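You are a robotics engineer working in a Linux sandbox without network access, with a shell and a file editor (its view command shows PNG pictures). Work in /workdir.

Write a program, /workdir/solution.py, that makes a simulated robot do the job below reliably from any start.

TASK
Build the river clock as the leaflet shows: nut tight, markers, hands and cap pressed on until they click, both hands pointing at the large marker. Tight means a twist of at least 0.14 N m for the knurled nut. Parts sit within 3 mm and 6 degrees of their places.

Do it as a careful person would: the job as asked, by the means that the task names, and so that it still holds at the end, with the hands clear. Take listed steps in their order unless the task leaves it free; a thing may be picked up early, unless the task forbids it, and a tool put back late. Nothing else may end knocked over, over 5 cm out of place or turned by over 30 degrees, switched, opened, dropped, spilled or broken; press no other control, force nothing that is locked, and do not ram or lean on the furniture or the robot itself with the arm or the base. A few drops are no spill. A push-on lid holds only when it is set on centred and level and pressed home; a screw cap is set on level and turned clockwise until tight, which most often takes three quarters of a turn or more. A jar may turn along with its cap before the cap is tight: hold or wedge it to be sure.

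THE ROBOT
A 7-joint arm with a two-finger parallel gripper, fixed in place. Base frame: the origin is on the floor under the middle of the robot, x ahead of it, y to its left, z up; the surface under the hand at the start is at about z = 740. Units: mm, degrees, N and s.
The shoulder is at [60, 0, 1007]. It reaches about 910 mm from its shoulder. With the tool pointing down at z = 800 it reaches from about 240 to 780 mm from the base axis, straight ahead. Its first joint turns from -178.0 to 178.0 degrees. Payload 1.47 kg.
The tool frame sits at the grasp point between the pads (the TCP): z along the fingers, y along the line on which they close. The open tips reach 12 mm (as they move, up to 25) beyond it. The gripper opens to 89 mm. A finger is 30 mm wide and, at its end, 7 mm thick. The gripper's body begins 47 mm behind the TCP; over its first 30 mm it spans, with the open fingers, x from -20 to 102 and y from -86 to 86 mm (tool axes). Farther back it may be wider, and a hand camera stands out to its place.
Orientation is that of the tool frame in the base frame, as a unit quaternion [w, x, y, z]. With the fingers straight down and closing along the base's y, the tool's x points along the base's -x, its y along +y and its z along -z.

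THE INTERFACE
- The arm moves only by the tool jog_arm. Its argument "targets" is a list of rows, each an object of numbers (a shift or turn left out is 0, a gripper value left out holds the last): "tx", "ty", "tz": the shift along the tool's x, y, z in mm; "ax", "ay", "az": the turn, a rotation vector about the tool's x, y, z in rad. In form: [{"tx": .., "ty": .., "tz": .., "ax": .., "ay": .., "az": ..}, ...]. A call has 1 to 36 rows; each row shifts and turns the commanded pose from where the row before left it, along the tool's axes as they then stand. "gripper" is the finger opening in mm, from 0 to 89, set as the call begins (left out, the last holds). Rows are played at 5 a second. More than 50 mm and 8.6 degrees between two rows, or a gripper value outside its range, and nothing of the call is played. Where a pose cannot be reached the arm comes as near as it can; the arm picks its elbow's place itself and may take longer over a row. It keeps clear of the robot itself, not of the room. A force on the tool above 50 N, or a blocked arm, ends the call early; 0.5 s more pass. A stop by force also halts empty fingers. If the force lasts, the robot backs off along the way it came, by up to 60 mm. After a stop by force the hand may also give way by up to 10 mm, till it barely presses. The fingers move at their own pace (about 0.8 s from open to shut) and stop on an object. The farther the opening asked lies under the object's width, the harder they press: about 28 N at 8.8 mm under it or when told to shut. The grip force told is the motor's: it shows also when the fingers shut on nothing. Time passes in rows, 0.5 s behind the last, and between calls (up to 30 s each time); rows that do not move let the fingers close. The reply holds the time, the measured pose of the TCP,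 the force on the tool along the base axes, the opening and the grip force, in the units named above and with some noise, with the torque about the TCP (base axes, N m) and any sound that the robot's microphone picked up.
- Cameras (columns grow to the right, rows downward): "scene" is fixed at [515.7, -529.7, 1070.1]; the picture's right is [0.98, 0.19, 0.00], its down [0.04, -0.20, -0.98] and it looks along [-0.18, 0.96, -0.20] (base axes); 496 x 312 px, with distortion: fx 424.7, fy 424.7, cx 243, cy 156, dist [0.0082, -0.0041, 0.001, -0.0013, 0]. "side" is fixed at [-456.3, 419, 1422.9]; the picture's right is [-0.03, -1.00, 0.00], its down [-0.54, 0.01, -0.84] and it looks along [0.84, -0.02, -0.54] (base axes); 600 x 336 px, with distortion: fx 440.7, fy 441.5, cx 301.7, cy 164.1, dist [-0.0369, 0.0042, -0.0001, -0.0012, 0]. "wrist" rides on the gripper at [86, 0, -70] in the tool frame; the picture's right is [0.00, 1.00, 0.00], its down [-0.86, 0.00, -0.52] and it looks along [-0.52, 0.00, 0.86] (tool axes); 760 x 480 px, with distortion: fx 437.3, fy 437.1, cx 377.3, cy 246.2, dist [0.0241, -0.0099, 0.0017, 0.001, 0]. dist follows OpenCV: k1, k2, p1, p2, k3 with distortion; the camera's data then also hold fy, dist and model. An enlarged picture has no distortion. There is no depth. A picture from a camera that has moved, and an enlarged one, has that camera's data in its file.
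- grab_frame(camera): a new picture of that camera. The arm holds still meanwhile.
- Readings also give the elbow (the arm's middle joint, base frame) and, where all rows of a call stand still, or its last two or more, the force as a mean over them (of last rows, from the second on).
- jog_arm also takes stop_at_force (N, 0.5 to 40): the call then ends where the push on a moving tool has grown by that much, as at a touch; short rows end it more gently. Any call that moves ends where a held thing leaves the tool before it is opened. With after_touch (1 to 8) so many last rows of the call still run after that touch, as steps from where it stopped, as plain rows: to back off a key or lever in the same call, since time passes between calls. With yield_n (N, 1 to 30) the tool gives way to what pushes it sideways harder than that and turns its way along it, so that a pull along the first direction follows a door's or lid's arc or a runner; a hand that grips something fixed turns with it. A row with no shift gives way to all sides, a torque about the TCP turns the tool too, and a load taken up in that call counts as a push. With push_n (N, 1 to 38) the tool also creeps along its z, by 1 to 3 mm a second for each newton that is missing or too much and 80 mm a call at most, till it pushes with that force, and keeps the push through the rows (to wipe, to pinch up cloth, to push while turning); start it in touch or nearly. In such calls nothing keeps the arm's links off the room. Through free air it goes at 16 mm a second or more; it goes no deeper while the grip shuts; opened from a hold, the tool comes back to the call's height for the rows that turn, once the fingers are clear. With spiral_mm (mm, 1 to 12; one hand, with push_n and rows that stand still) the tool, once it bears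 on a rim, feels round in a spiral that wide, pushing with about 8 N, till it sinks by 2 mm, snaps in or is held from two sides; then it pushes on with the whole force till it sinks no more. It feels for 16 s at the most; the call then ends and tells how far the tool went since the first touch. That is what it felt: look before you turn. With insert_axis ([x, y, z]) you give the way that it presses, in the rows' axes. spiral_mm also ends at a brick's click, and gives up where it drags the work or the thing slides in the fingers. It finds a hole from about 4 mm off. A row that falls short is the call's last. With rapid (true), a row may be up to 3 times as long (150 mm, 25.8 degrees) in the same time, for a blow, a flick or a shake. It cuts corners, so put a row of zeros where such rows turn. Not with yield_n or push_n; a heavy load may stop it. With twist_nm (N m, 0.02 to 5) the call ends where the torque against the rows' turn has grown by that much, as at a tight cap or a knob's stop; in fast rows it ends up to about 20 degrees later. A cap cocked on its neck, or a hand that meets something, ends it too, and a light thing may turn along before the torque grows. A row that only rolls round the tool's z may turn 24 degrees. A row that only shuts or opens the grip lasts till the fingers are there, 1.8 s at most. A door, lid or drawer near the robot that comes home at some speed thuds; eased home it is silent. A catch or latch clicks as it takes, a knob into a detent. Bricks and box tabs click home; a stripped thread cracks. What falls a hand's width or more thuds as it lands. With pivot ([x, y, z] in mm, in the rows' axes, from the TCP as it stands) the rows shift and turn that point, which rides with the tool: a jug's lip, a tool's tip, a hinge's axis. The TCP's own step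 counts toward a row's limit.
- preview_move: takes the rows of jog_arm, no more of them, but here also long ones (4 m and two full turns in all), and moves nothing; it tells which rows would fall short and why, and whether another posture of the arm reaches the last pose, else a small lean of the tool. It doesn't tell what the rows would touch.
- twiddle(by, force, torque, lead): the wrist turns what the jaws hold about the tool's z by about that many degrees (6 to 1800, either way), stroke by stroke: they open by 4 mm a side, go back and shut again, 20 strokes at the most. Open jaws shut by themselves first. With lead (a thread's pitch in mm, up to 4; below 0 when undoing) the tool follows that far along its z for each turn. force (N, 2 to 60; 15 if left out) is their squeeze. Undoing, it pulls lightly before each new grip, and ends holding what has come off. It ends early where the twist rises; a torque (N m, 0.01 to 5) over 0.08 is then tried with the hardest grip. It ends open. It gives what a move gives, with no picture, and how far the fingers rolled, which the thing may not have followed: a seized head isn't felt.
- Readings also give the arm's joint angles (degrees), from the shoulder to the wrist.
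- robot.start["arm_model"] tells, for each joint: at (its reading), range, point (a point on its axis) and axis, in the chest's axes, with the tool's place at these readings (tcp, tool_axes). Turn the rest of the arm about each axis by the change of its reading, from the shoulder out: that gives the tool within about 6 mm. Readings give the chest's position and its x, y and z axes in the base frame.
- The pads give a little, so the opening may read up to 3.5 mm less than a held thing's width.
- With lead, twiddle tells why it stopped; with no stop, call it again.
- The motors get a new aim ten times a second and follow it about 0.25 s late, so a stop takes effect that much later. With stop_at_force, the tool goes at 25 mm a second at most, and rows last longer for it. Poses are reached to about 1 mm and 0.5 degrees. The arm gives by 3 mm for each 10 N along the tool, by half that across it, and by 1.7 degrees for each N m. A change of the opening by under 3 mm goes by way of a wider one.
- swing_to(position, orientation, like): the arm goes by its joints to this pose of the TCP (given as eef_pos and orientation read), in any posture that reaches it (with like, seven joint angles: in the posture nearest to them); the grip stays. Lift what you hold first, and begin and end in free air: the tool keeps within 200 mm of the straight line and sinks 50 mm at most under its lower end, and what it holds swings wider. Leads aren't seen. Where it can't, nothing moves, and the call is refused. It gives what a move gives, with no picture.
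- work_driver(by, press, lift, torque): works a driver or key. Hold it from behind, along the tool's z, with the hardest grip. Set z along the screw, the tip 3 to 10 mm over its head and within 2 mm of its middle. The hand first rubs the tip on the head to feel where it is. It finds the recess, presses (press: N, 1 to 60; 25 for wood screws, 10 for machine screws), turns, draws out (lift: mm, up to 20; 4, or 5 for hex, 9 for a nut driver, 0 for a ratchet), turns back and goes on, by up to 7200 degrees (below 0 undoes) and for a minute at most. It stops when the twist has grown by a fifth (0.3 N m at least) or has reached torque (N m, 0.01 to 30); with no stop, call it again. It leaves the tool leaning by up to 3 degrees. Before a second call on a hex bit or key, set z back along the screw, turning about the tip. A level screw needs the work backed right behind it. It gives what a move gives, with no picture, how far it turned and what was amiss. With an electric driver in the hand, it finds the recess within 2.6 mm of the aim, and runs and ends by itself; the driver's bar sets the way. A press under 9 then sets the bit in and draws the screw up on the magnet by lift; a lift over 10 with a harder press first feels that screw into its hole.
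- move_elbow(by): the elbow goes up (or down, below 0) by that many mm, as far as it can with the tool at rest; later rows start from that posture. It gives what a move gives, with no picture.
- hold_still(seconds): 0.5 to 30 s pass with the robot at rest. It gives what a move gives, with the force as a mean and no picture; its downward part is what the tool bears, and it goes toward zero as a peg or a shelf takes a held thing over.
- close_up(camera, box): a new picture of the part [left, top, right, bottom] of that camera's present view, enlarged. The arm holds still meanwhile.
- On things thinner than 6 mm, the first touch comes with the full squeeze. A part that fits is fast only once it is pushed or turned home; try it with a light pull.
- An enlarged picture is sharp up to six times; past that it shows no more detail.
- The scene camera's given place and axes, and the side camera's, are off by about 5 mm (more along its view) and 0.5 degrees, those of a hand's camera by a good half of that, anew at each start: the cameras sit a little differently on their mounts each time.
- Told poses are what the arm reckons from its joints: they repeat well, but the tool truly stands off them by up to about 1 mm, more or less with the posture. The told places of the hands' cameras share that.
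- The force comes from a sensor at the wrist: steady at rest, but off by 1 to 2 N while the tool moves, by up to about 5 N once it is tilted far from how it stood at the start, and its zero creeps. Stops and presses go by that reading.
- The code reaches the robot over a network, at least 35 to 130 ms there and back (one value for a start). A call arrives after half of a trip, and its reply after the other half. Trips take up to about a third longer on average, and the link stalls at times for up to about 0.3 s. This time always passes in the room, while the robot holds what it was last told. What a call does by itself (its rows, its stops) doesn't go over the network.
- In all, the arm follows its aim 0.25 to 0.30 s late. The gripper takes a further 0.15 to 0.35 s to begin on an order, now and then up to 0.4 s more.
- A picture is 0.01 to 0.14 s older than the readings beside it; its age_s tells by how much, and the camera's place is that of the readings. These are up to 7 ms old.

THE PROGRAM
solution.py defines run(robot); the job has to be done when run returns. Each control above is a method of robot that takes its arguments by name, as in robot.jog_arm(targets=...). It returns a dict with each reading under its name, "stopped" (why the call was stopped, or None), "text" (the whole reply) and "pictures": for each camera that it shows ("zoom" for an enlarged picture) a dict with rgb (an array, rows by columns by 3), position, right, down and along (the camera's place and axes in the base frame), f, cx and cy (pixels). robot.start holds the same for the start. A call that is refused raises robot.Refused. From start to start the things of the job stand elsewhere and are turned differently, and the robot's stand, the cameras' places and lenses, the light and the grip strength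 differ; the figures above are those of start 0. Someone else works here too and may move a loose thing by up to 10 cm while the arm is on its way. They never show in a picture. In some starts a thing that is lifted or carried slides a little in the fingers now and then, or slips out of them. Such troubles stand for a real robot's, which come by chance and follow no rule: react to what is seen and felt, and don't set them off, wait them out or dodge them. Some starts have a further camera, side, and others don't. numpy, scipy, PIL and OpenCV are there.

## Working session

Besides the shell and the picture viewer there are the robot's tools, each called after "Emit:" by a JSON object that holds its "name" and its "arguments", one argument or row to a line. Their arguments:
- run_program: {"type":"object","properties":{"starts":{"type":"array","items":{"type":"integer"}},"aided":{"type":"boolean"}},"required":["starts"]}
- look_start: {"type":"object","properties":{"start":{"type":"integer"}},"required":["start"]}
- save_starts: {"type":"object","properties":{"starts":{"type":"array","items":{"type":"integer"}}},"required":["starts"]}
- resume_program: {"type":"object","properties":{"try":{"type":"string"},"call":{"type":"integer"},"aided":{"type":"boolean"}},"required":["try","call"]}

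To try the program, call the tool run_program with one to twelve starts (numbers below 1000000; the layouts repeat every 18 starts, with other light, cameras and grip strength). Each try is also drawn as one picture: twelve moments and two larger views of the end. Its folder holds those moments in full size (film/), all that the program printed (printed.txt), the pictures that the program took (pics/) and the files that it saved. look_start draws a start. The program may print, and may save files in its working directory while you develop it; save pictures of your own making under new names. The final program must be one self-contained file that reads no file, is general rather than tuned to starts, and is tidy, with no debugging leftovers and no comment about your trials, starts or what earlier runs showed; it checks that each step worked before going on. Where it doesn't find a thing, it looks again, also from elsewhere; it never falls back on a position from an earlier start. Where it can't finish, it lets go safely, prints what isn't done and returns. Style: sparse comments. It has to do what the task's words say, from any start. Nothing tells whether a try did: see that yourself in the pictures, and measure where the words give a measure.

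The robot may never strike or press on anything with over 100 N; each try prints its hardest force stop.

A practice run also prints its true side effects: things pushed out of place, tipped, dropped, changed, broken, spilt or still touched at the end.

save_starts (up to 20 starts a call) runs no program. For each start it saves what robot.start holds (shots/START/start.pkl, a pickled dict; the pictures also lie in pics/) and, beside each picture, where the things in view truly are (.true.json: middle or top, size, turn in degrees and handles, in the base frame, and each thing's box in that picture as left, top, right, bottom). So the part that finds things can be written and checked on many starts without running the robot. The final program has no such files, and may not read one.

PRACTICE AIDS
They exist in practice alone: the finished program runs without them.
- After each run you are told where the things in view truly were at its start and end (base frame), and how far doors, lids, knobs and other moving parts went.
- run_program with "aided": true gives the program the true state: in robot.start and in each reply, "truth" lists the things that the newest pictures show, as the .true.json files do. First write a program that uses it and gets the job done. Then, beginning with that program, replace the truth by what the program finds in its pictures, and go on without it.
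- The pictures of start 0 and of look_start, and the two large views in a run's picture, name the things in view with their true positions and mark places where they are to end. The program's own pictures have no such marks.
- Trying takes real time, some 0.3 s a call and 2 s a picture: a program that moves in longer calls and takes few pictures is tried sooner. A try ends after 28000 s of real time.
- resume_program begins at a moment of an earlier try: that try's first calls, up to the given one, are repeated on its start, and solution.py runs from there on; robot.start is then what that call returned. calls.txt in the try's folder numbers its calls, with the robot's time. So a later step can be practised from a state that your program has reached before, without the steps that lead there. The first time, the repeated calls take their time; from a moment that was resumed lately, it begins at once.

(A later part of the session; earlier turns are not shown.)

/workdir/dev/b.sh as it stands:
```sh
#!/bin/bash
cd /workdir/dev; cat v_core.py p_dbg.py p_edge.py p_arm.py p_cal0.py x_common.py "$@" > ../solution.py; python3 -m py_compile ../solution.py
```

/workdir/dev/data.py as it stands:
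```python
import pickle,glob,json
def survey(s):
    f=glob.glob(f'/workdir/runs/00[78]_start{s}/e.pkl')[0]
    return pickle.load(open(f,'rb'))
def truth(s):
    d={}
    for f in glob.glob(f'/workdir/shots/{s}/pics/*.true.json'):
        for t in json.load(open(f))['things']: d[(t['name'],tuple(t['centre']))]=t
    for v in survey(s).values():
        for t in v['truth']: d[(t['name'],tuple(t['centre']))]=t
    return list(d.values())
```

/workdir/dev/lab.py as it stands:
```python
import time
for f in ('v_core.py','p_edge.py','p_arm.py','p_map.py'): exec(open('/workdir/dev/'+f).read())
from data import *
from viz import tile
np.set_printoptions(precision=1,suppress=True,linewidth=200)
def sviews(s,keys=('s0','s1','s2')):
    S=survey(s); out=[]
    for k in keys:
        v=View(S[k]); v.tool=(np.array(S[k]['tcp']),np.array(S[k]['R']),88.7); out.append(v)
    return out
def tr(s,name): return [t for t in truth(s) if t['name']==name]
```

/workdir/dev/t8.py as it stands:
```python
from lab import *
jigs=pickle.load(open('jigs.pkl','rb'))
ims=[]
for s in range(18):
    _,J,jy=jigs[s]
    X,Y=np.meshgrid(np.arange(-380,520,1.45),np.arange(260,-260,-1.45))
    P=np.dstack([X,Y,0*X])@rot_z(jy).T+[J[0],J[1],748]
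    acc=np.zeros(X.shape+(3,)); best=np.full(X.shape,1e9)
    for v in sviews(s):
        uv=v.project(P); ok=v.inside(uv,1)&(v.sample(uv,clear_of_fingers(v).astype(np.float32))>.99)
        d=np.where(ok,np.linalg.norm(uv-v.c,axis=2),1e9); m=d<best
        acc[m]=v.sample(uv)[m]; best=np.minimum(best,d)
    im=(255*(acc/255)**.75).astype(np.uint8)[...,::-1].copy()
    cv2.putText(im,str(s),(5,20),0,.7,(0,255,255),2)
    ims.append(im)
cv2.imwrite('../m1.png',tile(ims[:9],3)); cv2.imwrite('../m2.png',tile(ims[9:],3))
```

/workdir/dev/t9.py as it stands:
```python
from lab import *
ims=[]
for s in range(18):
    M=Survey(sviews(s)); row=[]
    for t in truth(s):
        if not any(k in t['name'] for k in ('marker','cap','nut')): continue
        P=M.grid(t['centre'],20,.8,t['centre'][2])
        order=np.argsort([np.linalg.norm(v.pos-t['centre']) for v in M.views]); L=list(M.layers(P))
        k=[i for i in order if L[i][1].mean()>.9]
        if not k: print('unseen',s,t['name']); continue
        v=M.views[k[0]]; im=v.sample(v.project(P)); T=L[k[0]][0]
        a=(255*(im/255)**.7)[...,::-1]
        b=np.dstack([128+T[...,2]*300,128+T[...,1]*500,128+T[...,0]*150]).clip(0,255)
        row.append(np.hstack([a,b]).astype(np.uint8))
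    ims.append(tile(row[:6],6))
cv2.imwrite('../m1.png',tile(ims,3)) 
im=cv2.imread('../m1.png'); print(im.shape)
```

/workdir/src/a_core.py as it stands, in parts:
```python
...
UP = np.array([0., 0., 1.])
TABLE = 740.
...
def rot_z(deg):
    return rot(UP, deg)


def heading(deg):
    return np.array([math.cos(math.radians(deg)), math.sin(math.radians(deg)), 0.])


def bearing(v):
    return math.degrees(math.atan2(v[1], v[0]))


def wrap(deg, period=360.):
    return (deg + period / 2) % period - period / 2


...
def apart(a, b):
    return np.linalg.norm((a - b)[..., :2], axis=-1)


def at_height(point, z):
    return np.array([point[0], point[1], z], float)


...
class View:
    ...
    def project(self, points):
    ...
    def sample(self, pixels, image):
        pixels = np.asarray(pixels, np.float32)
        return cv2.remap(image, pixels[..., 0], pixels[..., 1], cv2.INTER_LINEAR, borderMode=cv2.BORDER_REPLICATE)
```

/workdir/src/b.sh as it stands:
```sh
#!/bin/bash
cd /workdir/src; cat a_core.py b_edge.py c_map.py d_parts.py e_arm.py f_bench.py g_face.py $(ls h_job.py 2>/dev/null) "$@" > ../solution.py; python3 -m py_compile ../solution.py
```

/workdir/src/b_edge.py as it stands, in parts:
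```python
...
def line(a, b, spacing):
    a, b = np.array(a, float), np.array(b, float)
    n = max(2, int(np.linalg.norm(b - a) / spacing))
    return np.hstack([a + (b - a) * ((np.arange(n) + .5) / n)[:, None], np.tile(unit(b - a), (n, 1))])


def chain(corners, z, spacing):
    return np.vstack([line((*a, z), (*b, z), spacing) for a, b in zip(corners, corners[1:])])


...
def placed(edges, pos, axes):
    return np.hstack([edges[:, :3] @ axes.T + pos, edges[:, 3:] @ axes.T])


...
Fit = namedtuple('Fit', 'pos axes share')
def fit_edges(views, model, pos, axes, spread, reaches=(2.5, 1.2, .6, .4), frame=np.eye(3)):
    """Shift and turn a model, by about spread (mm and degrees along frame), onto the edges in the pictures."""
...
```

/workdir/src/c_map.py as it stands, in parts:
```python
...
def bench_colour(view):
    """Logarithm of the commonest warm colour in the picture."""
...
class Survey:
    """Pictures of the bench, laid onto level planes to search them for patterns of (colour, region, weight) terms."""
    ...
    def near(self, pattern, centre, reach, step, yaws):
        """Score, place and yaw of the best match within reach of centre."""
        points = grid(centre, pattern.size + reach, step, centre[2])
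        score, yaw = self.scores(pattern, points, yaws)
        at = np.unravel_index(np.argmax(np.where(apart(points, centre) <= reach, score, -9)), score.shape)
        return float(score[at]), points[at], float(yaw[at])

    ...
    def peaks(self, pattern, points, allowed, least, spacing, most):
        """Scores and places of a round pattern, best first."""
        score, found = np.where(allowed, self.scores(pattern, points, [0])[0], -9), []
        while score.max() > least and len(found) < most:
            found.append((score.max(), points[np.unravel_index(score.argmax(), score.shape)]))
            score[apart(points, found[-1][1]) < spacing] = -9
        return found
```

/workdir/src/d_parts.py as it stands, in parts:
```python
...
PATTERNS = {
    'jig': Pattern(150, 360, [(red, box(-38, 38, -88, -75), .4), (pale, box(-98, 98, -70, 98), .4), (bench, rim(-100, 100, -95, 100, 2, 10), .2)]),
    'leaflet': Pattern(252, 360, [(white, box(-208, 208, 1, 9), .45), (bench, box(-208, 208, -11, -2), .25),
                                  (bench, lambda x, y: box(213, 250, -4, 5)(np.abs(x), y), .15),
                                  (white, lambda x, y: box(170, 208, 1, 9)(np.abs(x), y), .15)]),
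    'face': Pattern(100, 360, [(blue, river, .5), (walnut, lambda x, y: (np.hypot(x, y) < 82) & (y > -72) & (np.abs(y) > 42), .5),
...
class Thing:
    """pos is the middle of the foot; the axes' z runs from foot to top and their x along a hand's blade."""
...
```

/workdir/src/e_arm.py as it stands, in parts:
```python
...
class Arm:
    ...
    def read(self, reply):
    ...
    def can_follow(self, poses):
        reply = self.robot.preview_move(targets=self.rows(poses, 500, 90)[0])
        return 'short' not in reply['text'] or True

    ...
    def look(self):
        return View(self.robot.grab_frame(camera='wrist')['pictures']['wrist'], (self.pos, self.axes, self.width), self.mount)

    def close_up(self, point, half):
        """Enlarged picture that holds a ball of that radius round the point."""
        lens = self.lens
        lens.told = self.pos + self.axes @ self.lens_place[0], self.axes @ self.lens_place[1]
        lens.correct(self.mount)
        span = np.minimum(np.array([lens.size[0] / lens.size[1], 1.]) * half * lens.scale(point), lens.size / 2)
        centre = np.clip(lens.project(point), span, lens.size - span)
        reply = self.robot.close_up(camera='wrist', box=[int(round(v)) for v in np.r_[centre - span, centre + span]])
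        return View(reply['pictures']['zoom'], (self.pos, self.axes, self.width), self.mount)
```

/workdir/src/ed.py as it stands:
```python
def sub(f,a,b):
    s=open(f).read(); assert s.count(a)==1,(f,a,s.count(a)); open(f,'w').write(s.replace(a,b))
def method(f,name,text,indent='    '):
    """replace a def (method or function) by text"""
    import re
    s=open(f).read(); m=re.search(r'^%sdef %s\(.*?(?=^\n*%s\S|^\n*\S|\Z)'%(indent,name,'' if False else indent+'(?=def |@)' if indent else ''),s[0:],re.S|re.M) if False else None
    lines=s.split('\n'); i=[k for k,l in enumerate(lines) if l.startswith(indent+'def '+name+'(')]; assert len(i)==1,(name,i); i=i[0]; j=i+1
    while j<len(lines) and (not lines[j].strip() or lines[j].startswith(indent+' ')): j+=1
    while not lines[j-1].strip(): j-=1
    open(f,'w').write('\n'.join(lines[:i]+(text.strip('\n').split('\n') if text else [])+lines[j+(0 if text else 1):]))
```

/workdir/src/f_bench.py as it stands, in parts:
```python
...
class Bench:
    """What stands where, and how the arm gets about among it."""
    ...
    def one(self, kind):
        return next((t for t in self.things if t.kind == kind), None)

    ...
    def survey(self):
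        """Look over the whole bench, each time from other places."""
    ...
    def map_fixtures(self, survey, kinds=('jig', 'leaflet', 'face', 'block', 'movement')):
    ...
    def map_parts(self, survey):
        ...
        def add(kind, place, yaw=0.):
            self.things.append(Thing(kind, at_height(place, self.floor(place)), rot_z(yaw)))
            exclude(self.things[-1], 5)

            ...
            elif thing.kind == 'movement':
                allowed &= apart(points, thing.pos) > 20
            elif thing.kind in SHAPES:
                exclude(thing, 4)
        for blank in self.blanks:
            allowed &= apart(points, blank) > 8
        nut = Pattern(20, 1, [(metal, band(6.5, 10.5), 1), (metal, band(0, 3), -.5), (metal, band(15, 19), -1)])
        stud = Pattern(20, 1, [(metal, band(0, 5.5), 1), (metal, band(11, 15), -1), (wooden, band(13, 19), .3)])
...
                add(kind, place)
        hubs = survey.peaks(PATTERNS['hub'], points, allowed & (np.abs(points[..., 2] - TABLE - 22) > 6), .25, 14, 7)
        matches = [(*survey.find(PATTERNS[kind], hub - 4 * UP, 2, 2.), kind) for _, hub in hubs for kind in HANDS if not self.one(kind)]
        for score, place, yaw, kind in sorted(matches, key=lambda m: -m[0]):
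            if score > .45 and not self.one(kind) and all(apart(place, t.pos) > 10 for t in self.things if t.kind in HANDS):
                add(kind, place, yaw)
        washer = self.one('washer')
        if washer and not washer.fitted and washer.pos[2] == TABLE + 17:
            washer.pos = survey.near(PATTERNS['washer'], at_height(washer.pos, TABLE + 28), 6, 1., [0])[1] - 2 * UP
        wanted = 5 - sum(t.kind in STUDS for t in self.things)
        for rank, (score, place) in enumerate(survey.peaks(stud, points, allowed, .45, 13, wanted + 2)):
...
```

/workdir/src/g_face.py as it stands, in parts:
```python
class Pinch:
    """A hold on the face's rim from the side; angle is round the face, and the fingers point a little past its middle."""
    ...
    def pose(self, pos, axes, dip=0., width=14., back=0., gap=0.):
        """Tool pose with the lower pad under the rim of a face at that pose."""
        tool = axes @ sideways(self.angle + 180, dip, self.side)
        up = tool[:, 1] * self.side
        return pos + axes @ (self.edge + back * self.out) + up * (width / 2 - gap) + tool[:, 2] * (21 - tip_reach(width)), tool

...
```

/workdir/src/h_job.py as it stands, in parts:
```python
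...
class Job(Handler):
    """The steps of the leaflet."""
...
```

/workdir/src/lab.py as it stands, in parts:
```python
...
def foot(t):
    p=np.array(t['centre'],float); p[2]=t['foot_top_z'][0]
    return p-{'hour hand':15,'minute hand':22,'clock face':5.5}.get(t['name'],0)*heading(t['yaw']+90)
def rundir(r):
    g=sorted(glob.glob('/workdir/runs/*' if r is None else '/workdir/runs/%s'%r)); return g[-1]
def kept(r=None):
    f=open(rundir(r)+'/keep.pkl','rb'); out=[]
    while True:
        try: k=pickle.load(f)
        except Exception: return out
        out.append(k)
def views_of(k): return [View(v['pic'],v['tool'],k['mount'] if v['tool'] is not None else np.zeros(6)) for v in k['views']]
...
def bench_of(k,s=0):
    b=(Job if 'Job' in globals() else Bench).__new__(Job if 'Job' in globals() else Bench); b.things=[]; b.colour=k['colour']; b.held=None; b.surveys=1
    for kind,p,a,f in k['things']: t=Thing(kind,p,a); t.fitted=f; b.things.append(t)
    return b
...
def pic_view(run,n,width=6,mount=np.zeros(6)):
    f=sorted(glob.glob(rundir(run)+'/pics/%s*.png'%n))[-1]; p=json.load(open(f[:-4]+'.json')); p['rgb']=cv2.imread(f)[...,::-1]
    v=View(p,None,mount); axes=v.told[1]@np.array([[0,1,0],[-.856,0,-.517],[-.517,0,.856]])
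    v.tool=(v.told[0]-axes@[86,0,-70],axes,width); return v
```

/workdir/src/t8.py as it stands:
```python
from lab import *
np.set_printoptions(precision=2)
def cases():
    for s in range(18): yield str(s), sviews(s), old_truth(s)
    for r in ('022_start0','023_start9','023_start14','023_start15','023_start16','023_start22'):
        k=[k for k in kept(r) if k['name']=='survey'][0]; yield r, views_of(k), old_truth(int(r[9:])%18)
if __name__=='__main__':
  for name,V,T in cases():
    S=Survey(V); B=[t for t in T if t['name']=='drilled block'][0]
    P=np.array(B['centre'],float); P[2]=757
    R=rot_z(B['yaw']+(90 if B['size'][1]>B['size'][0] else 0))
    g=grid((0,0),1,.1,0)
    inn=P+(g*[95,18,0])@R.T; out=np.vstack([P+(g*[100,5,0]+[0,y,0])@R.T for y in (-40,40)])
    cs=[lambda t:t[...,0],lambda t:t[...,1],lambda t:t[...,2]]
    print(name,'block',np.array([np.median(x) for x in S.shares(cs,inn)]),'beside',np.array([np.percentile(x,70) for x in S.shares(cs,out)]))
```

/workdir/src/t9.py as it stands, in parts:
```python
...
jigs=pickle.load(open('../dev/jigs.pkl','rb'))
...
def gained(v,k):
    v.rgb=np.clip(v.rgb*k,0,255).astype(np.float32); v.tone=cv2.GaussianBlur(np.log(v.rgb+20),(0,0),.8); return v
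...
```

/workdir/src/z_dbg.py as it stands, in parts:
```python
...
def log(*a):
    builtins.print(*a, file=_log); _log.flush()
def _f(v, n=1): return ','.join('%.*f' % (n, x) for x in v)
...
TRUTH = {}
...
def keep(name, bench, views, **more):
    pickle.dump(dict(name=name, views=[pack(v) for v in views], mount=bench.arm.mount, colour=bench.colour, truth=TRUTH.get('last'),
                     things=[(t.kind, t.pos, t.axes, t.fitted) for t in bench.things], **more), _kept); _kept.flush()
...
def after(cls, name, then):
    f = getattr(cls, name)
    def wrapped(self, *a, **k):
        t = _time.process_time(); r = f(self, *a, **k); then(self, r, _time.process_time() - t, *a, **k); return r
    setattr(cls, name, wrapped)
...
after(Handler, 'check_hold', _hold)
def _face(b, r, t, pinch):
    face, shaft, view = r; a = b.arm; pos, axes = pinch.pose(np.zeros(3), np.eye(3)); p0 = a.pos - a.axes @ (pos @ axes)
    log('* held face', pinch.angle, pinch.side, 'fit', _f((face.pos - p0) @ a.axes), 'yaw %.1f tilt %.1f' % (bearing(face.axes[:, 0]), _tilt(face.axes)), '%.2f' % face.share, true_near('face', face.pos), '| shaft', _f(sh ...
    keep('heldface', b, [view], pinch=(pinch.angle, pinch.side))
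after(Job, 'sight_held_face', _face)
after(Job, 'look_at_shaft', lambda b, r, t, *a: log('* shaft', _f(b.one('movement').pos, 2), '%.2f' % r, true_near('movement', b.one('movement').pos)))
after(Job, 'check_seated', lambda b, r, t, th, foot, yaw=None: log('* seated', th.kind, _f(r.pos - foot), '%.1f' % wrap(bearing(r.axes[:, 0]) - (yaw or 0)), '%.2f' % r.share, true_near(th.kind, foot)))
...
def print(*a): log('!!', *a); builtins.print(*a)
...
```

View /workdir/m1.png

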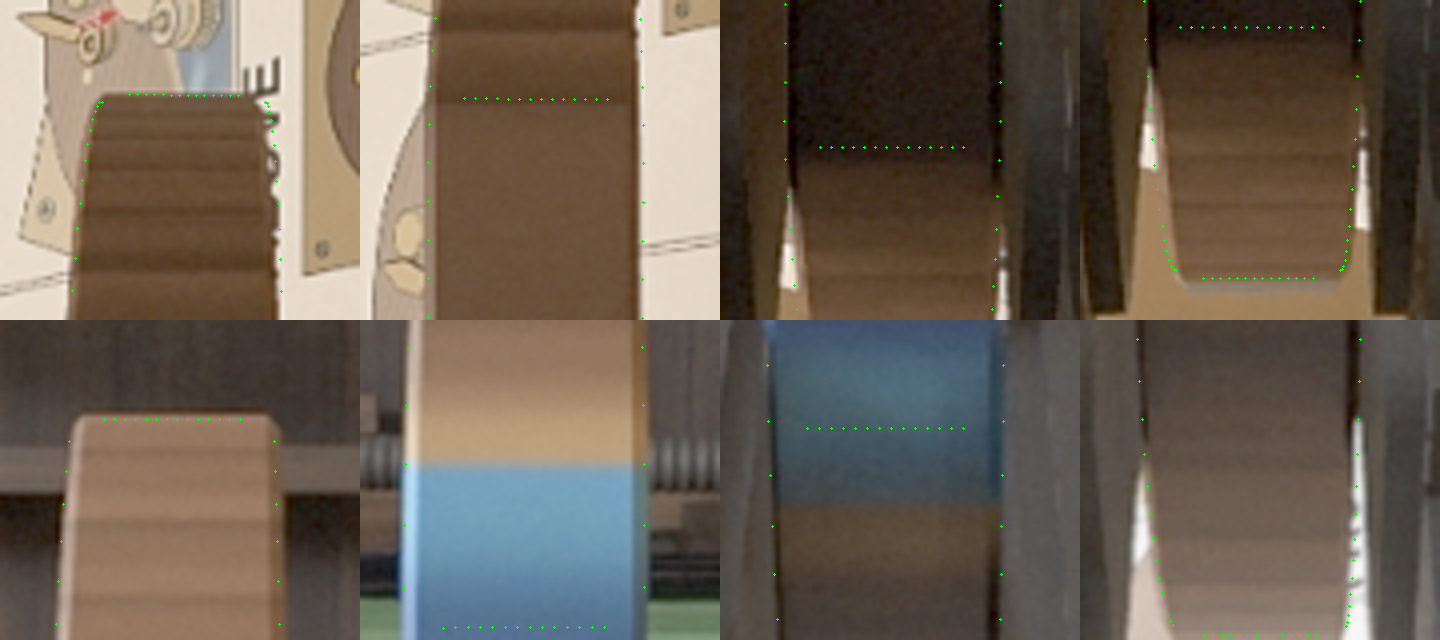

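```bash
cd /workdir/src; cat > t16.py <<'E'
from lab import *
np.set_printoptions(precision=1)
for r,n in (('024_start30','022'),('024_start23','022'),('023_start9','022'),('023_start15','022'),('023_start22','022')):
    k=[k for k in kept(r) if k['name']=='survey'][0]; b=bench_of(k); f=b.one('face')
    names=sorted(glob.glob(rundir(r)+'/pics/*wrist.png'))
    for nm in names:
        v=pic_view(r,nm.split('/')[-1][:-4],88,k['mount'])
        if not 900<v.pos[2]<1000 or apart(v.pos,f.pos)>200: continue
        out=[]
        for rad in (82,83.5):
            a=np.arange(-30,330,.1); P=f.pos+14*UP+rad*np.array([heading(x+f.yaw) for x in a]); s=v.sample(v.project(P)[None],v.rgb)[0]
            d=np.log(s[:,2]+4)-np.log(s[:,0]+4); m=d>0.02; out.append([round(x,1) for x in a[1:][m[1:]!=m[:-1]] if not 230<x<310][:6])
        print(r,nm[-13:-10],out); break
E
python3 t16.py; cat o1.txt
```

```text
024_start30 017 [[np.float64(4.1), np.float64(29.5), np.float64(181.0), np.float64(212.1)], [np.float64(4.0), np.float64(29.2), np.float64(180.8), np.float64(211.9)]]
024_start23 015 [[np.float64(4.0), np.float64(29.1), np.float64(181.2), np.float64(212.2)], [np.float64(3.7), np.float64(28.7), np.float64(181.0), np.float64(211.9)]]
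023_start9 015 [[np.float64(3.9), np.float64(29.3), np.float64(181.0), np.float64(212.2)], [np.float64(3.9), np.float64(28.8), np.float64(180.8), np.float64(211.9)]]
023_start15 018 [[np.float64(3.7), np.float64(29.4), np.float64(181.0), np.float64(212.3)], [np.float64(3.6), np.float64(29.0), np.float64(180.7), np.float64(212.0)]]
023_start22 014 [[np.float64(4.0), np.float64(29.2), np.float64(181.2), np.float64(212.2)], [np.float64(3.9), np.float64(28.8), np.float64(180.9), np.float64(211.9)]]
```

```bash
cd /workdir/src; python3 - <<'E'
from ed import *
method('g_face.py','rim_edges','''
def rim_edges(eye):
    """What is seen of the face from its own plane: the near rim, its ends, the corners of the flat and the river's banks."""
    angles = np.linspace(-60.5, 240.5, 121)
    corners = [84.2 * heading(a)[:2] for a in angles]
    edges = np.vstack([chain(corners + corners[:1], z, 2.5) for z in (0, 14)])
    facing = edges[np.cross(eye - edges[:, :3], edges[:, 3:])[:, 2] > .25 * np.linalg.norm(eye)]
    sights = [wrap(bearing(85 * heading(a) - eye) - bearing(-eye)) for a in angles]
    marks = [a for a in (3.8, 28.6, 180.7, 211.7, 240.5, 299.5) if (eye @ heading(a)) > 105]
    return np.vstack([facing] + [line(85 * heading(a) + 2 * UP, 85 * heading(a) + 12 * UP, .4)
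                                 for a in marks + [angles[np.argmin(sights)], angles[np.argmax(sights)]]])


def fit_rim(views, pos, axes, reaches):
    """Fit a pinched face; its long edges count only where the fingers don't hide them."""
    tcp, tool, _ = views[0].tool

    def model(eye):
        edges = rim_edges(eye)
        return edges[(edges[:, 5] > .5) | ((placed(edges, pos, axes)[:, :3] - tcp) @ tool[:, 0] > 26)]

    return fit_edges(views, model, pos, axes, [3, .7, 3, 1, 3, 1], reaches, tool)
''','')
E
cat > t17.py <<'E'
from lab import *
np.set_printoptions(precision=1)
for r in sys.argv[1:]:
  for k in [k for k in kept(r) if k['name']=='heldface']:
    V=views_of(k); v=V[0]; tcp,tool,_=v.tool; pinch=Pinch(*k['pinch'])
    T=[t for t in k['truth'] if t['name']=='clock face'][0]; p=foot(T)
    pos,axes=pinch.pose(np.zeros(3),np.eye(3)); pos,axes=tcp-tool@(pos@axes),tool@axes.T
    print(r,'true',(p-pos)@tool,T['yaw'])
    for dz in (-4,0,4,8,12):
      for dy in (-3,3):
        t=time.time(); f=fit_rim(V[:1],pos+dz*tool[:,2],rot_z(dy)@axes,(3,1.5,.8,.4)); print('  ',dz,dy,(f.pos-pos)@tool,'%.1f %.2f'%(bearing(f.axes[:,0]),f.share),end='')
      print(' %.2fs'%(time.time()-t))
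E
python3 t17.py 024_start23 024_start30; cat o1.txt
```

```text
024_start23 true [-1.6  0.2  6.8] -44.0
   -4 -3 [-0.8  0.5 -3. ] -47.8 0.54   -4 3 [-0.8  0.  -2.2] -43.3 0.61 0.11s
   0 -3 [-1.1  1.2  1.9] -48.5 0.53   0 3 [-0.9  0.  -2. ] -38.6 0.56 0.13s
   4 -3 [-1.4  1.   6.5] -48.6 0.68   4 3 [-1.5  0.3  6.5] -39.4 0.79 0.12s
   8 -3 [-1.4  1.   6.4] -44.5 0.76   8 3 [-1.5  0.3  6.5] -39.4 0.80 0.14s
   12 -3 [-2.  -0.5 13.1] -45.2 0.79   12 3 [-1.9 -0.4 12.4] -40.0 0.70 0.18s
024_start30 true [-0.5  1.4  1.4] -45.0
   -4 -3 [ 1.7  1.9 -3.9] -49.2 0.54   -4 3 [-2.5  1.3 -6.5] -39.4 0.76 0.10s
   0 -3 [ 2.4  2.4 -2. ] -48.0 0.53   0 3 [-3.3  0.6 -0.5] -39.3 0.67 0.08s
   4 -3 [1.9 1.8 4.1] -48.5 0.59   4 3 [-3.   0.2  7.3] -41.7 0.67 0.08s
   8 -3 [0.8 0.6 8.9] -48.2 0.74   8 3 [-3.4  0.1 11.8] -42.0 0.62 0.17s
   12 -3 [0.8 0.5 8.9] -48.2 0.75   12 3 [ 0.9 -0.   8.9] -42.4 0.60 0.14s
```

```bash
cd /workdir/src; cat o1.txt; python3 - <<'E'
from ed import *
sub('e_arm.py',"return 'short' not in reply['text'] or True","return 'every row is in reach' in reply['text']")
sub('e_arm.py',"""        reply = self.robot.close_up(camera='wrist', box=[int(round(v)) for v in np.r_[centre - span, centre + span]])
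""","""        return self.enlarge(centre, span)

    def enlarge(self, centre, span):
        reply = self.robot.close_up(camera='wrist', box=[int(round(v)) for v in np.r_[centre - span, centre + span]])
""")
s=open('z_dbg.py').read()
i=s.index('def _face('); j=s.index("after(Job, 'look_at_shaft'")
s=s[:i]+'''def _sight(b, pinch):
    a = b.arm; views = [a.look()] + [a.enlarge(np.array([377, v]), np.array([127, 80])) for v in (80, 220, 400)]
    pos, axes = pinch.pose(np.zeros(3), np.eye(3)); p0 = a.pos - a.axes @ (pos @ axes)
    t = [t for t in TRUTH['last'] if t['name'] == 'clock face'][0]; p = np.array(t['centre'], float) - 5.5 * heading(t['yaw'] + 90) - 7 * UP
    log('* held face', pinch.angle, pinch.side, 'true offset', _f((p - p0) @ a.axes), t['yaw'], t['tilt'])
    keep('heldface', b, views, pinch=(pinch.angle, pinch.side))
    return Fit(p, rot_z(t['yaw']), 1), Fit(b.one('movement').pos, None, 1), views
Job.sight_held_face = _sight
'''+s[j:]
open('z_dbg.py','w').write(s)
E
./b.sh z_dbg.py
```

```text
level | 0.0 | 0 F:stud MISS small hour marker | 1 | 2 | 3 | 4 noleaf | 5 | 6 | 7 F:washer MISS washer | 8 F:washer MISS washer | 9 | 10 | 11 | 12 | 13 | 14 | 15 | 16 noleaf | 17 | _start0 F:stud MISS small hour marker | _start9 | start14 | start15 F:stud | start16 | start22 | start21 F:washer MISS washer
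```

```bash
cd /workdir/src; sleep 100; cat o1.txt | tail -1; cat > t18.py <<'E'
from t9 import *
np.set_printoptions(precision=2)
C={n:(n,V,T) for n,V,T in cases()}; C['start21']=('start21',[pic_view('024_start21',n,88.7) for n in('004','007','009')],old_truth(3))
for a in sys.argv[1:]:
    n,_,lv=a.partition(':'); name,V,T=C[n]; s=int(name.split('start')[-1])%18
    if lv: k=float(lv)/(np.exp(bench_colour(V[1])[0])-4); V=[gained(v,k) for v in V]
    b=Bench.__new__(Bench); b.things=[Thing('jig',at_height(jigs[s][1],752),rot_z(jigs[s][2]))]; b.surveys=1; b.blanks=[]
    S=Survey(V); b.map_fixtures(S); b.map_parts(S); J=b.one('jig'); w=b.one('washer'); t=[t for t in T if t['name']=='washer'][0]
    print(a,'false at',w and (w.pos-J.pos)@J.axes,w and S.near(PATTERNS['washer'],w.pos+8*UP,2,2.,[0])[0],'true',[S.near(PATTERNS['washer'],at_height(foot(t),z),6,2.,[0])[0] for z in (765,768)],[Survey([v]).near(PATTERNS['washer'],at_height(foot(t),768),6,2.,[0])[0] for v in V])
E
OMP_NUM_THREADS=1 python3 t18.py 7 8 start21
```

```text
level | 245.0 | 0 F:stud MISS small hour marker | 1 F:washer MISS washer | 2 | 3 F:washer MISS washer | 4 F:washer MISS washer noleaf | 5 F:washer MISS washer | 6 F:washer MISS washer | 7 F:washer MISS washer | 8 F:washer MISS washer | 9 F:washer MISS washer | 10 F:washer MISS washer | 11 | 12 | 13 | 14 F:stud MISS small hour marker | 15 | 16 F:stud MISS large hour marker noleaf | 17 F:washer MISS washer | _start0 F:stud MISS small hour marker | _start9 F:washer MISS washer | start14 F:washer MISS washer | start15 F:washer F:stud F:stud MISS washer | start16 F:washer F:stud MISS washer MISS knurled nut | start22 F:washer MISS washer
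7 false at [ 400.55 -249.88  -12.  ] 0.4703948497772217 true [0.41679665446281433, 0.45384880900382996] [0.45384880900382996, 0.0, 0.0]
8 false at [701.42 -85.6  -12.  ] 0.4724295735359192 true [0.4291588068008423, 0.42734020948410034] [0.42734020948410034, 0.0, 0.0]
start21 false at [-257.15  240.7   -12.  ] 0.5312830805778503 true [0.46647900342941284, 0.46593403816223145] [0.18678151071071625, 1.1257253885269165, 0.0]
```

```bash
cd /workdir/src; python3 - <<'E'
from ed import *
sub('f_bench.py',"""        for kind, pattern, least in (('washer', PATTERNS['washer'], .33), ('nut', nut, .42)):
            for _, place in [] if self.one(kind) else survey.peaks(pattern, points, allowed, least, 20, 1):
                add(kind, place)
        hubs = survey.peaks(PATTERNS['hub'], points, allowed & (np.abs(points[..., 2] - TABLE - 22) > 6), .25, 14, 7)
""","""        raised = points[..., 2] - 8 - TABLE
        for kind, pattern, where, least in (('washer', PATTERNS['washer'], True, .7), ('washer', PATTERNS['washer'], raised == 17, .25),
                                            ('washer', PATTERNS['washer'], True, .45), ('nut', nut, True, .42)):
            for _, place in [] if self.one(kind) else survey.peaks(pattern, points, allowed & where, least, 20, 1):
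                add(kind, place)
        hubs = survey.peaks(PATTERNS['hub'], points, allowed & (np.abs(raised - 14) > 6), .25, 14, 7)
""")
E
OMP_NUM_THREADS=1 python3 t18.py 7 start21 | cut -c1-70; ./b.sh z_dbg.py
```

```text
7 false at [ 257.45 -187.33   14.  ] 0.4253274202346802 true [0.416796
start21 false at [ 338.82 -104.68   14.  ] 0.4323616623878479 true [0.
```

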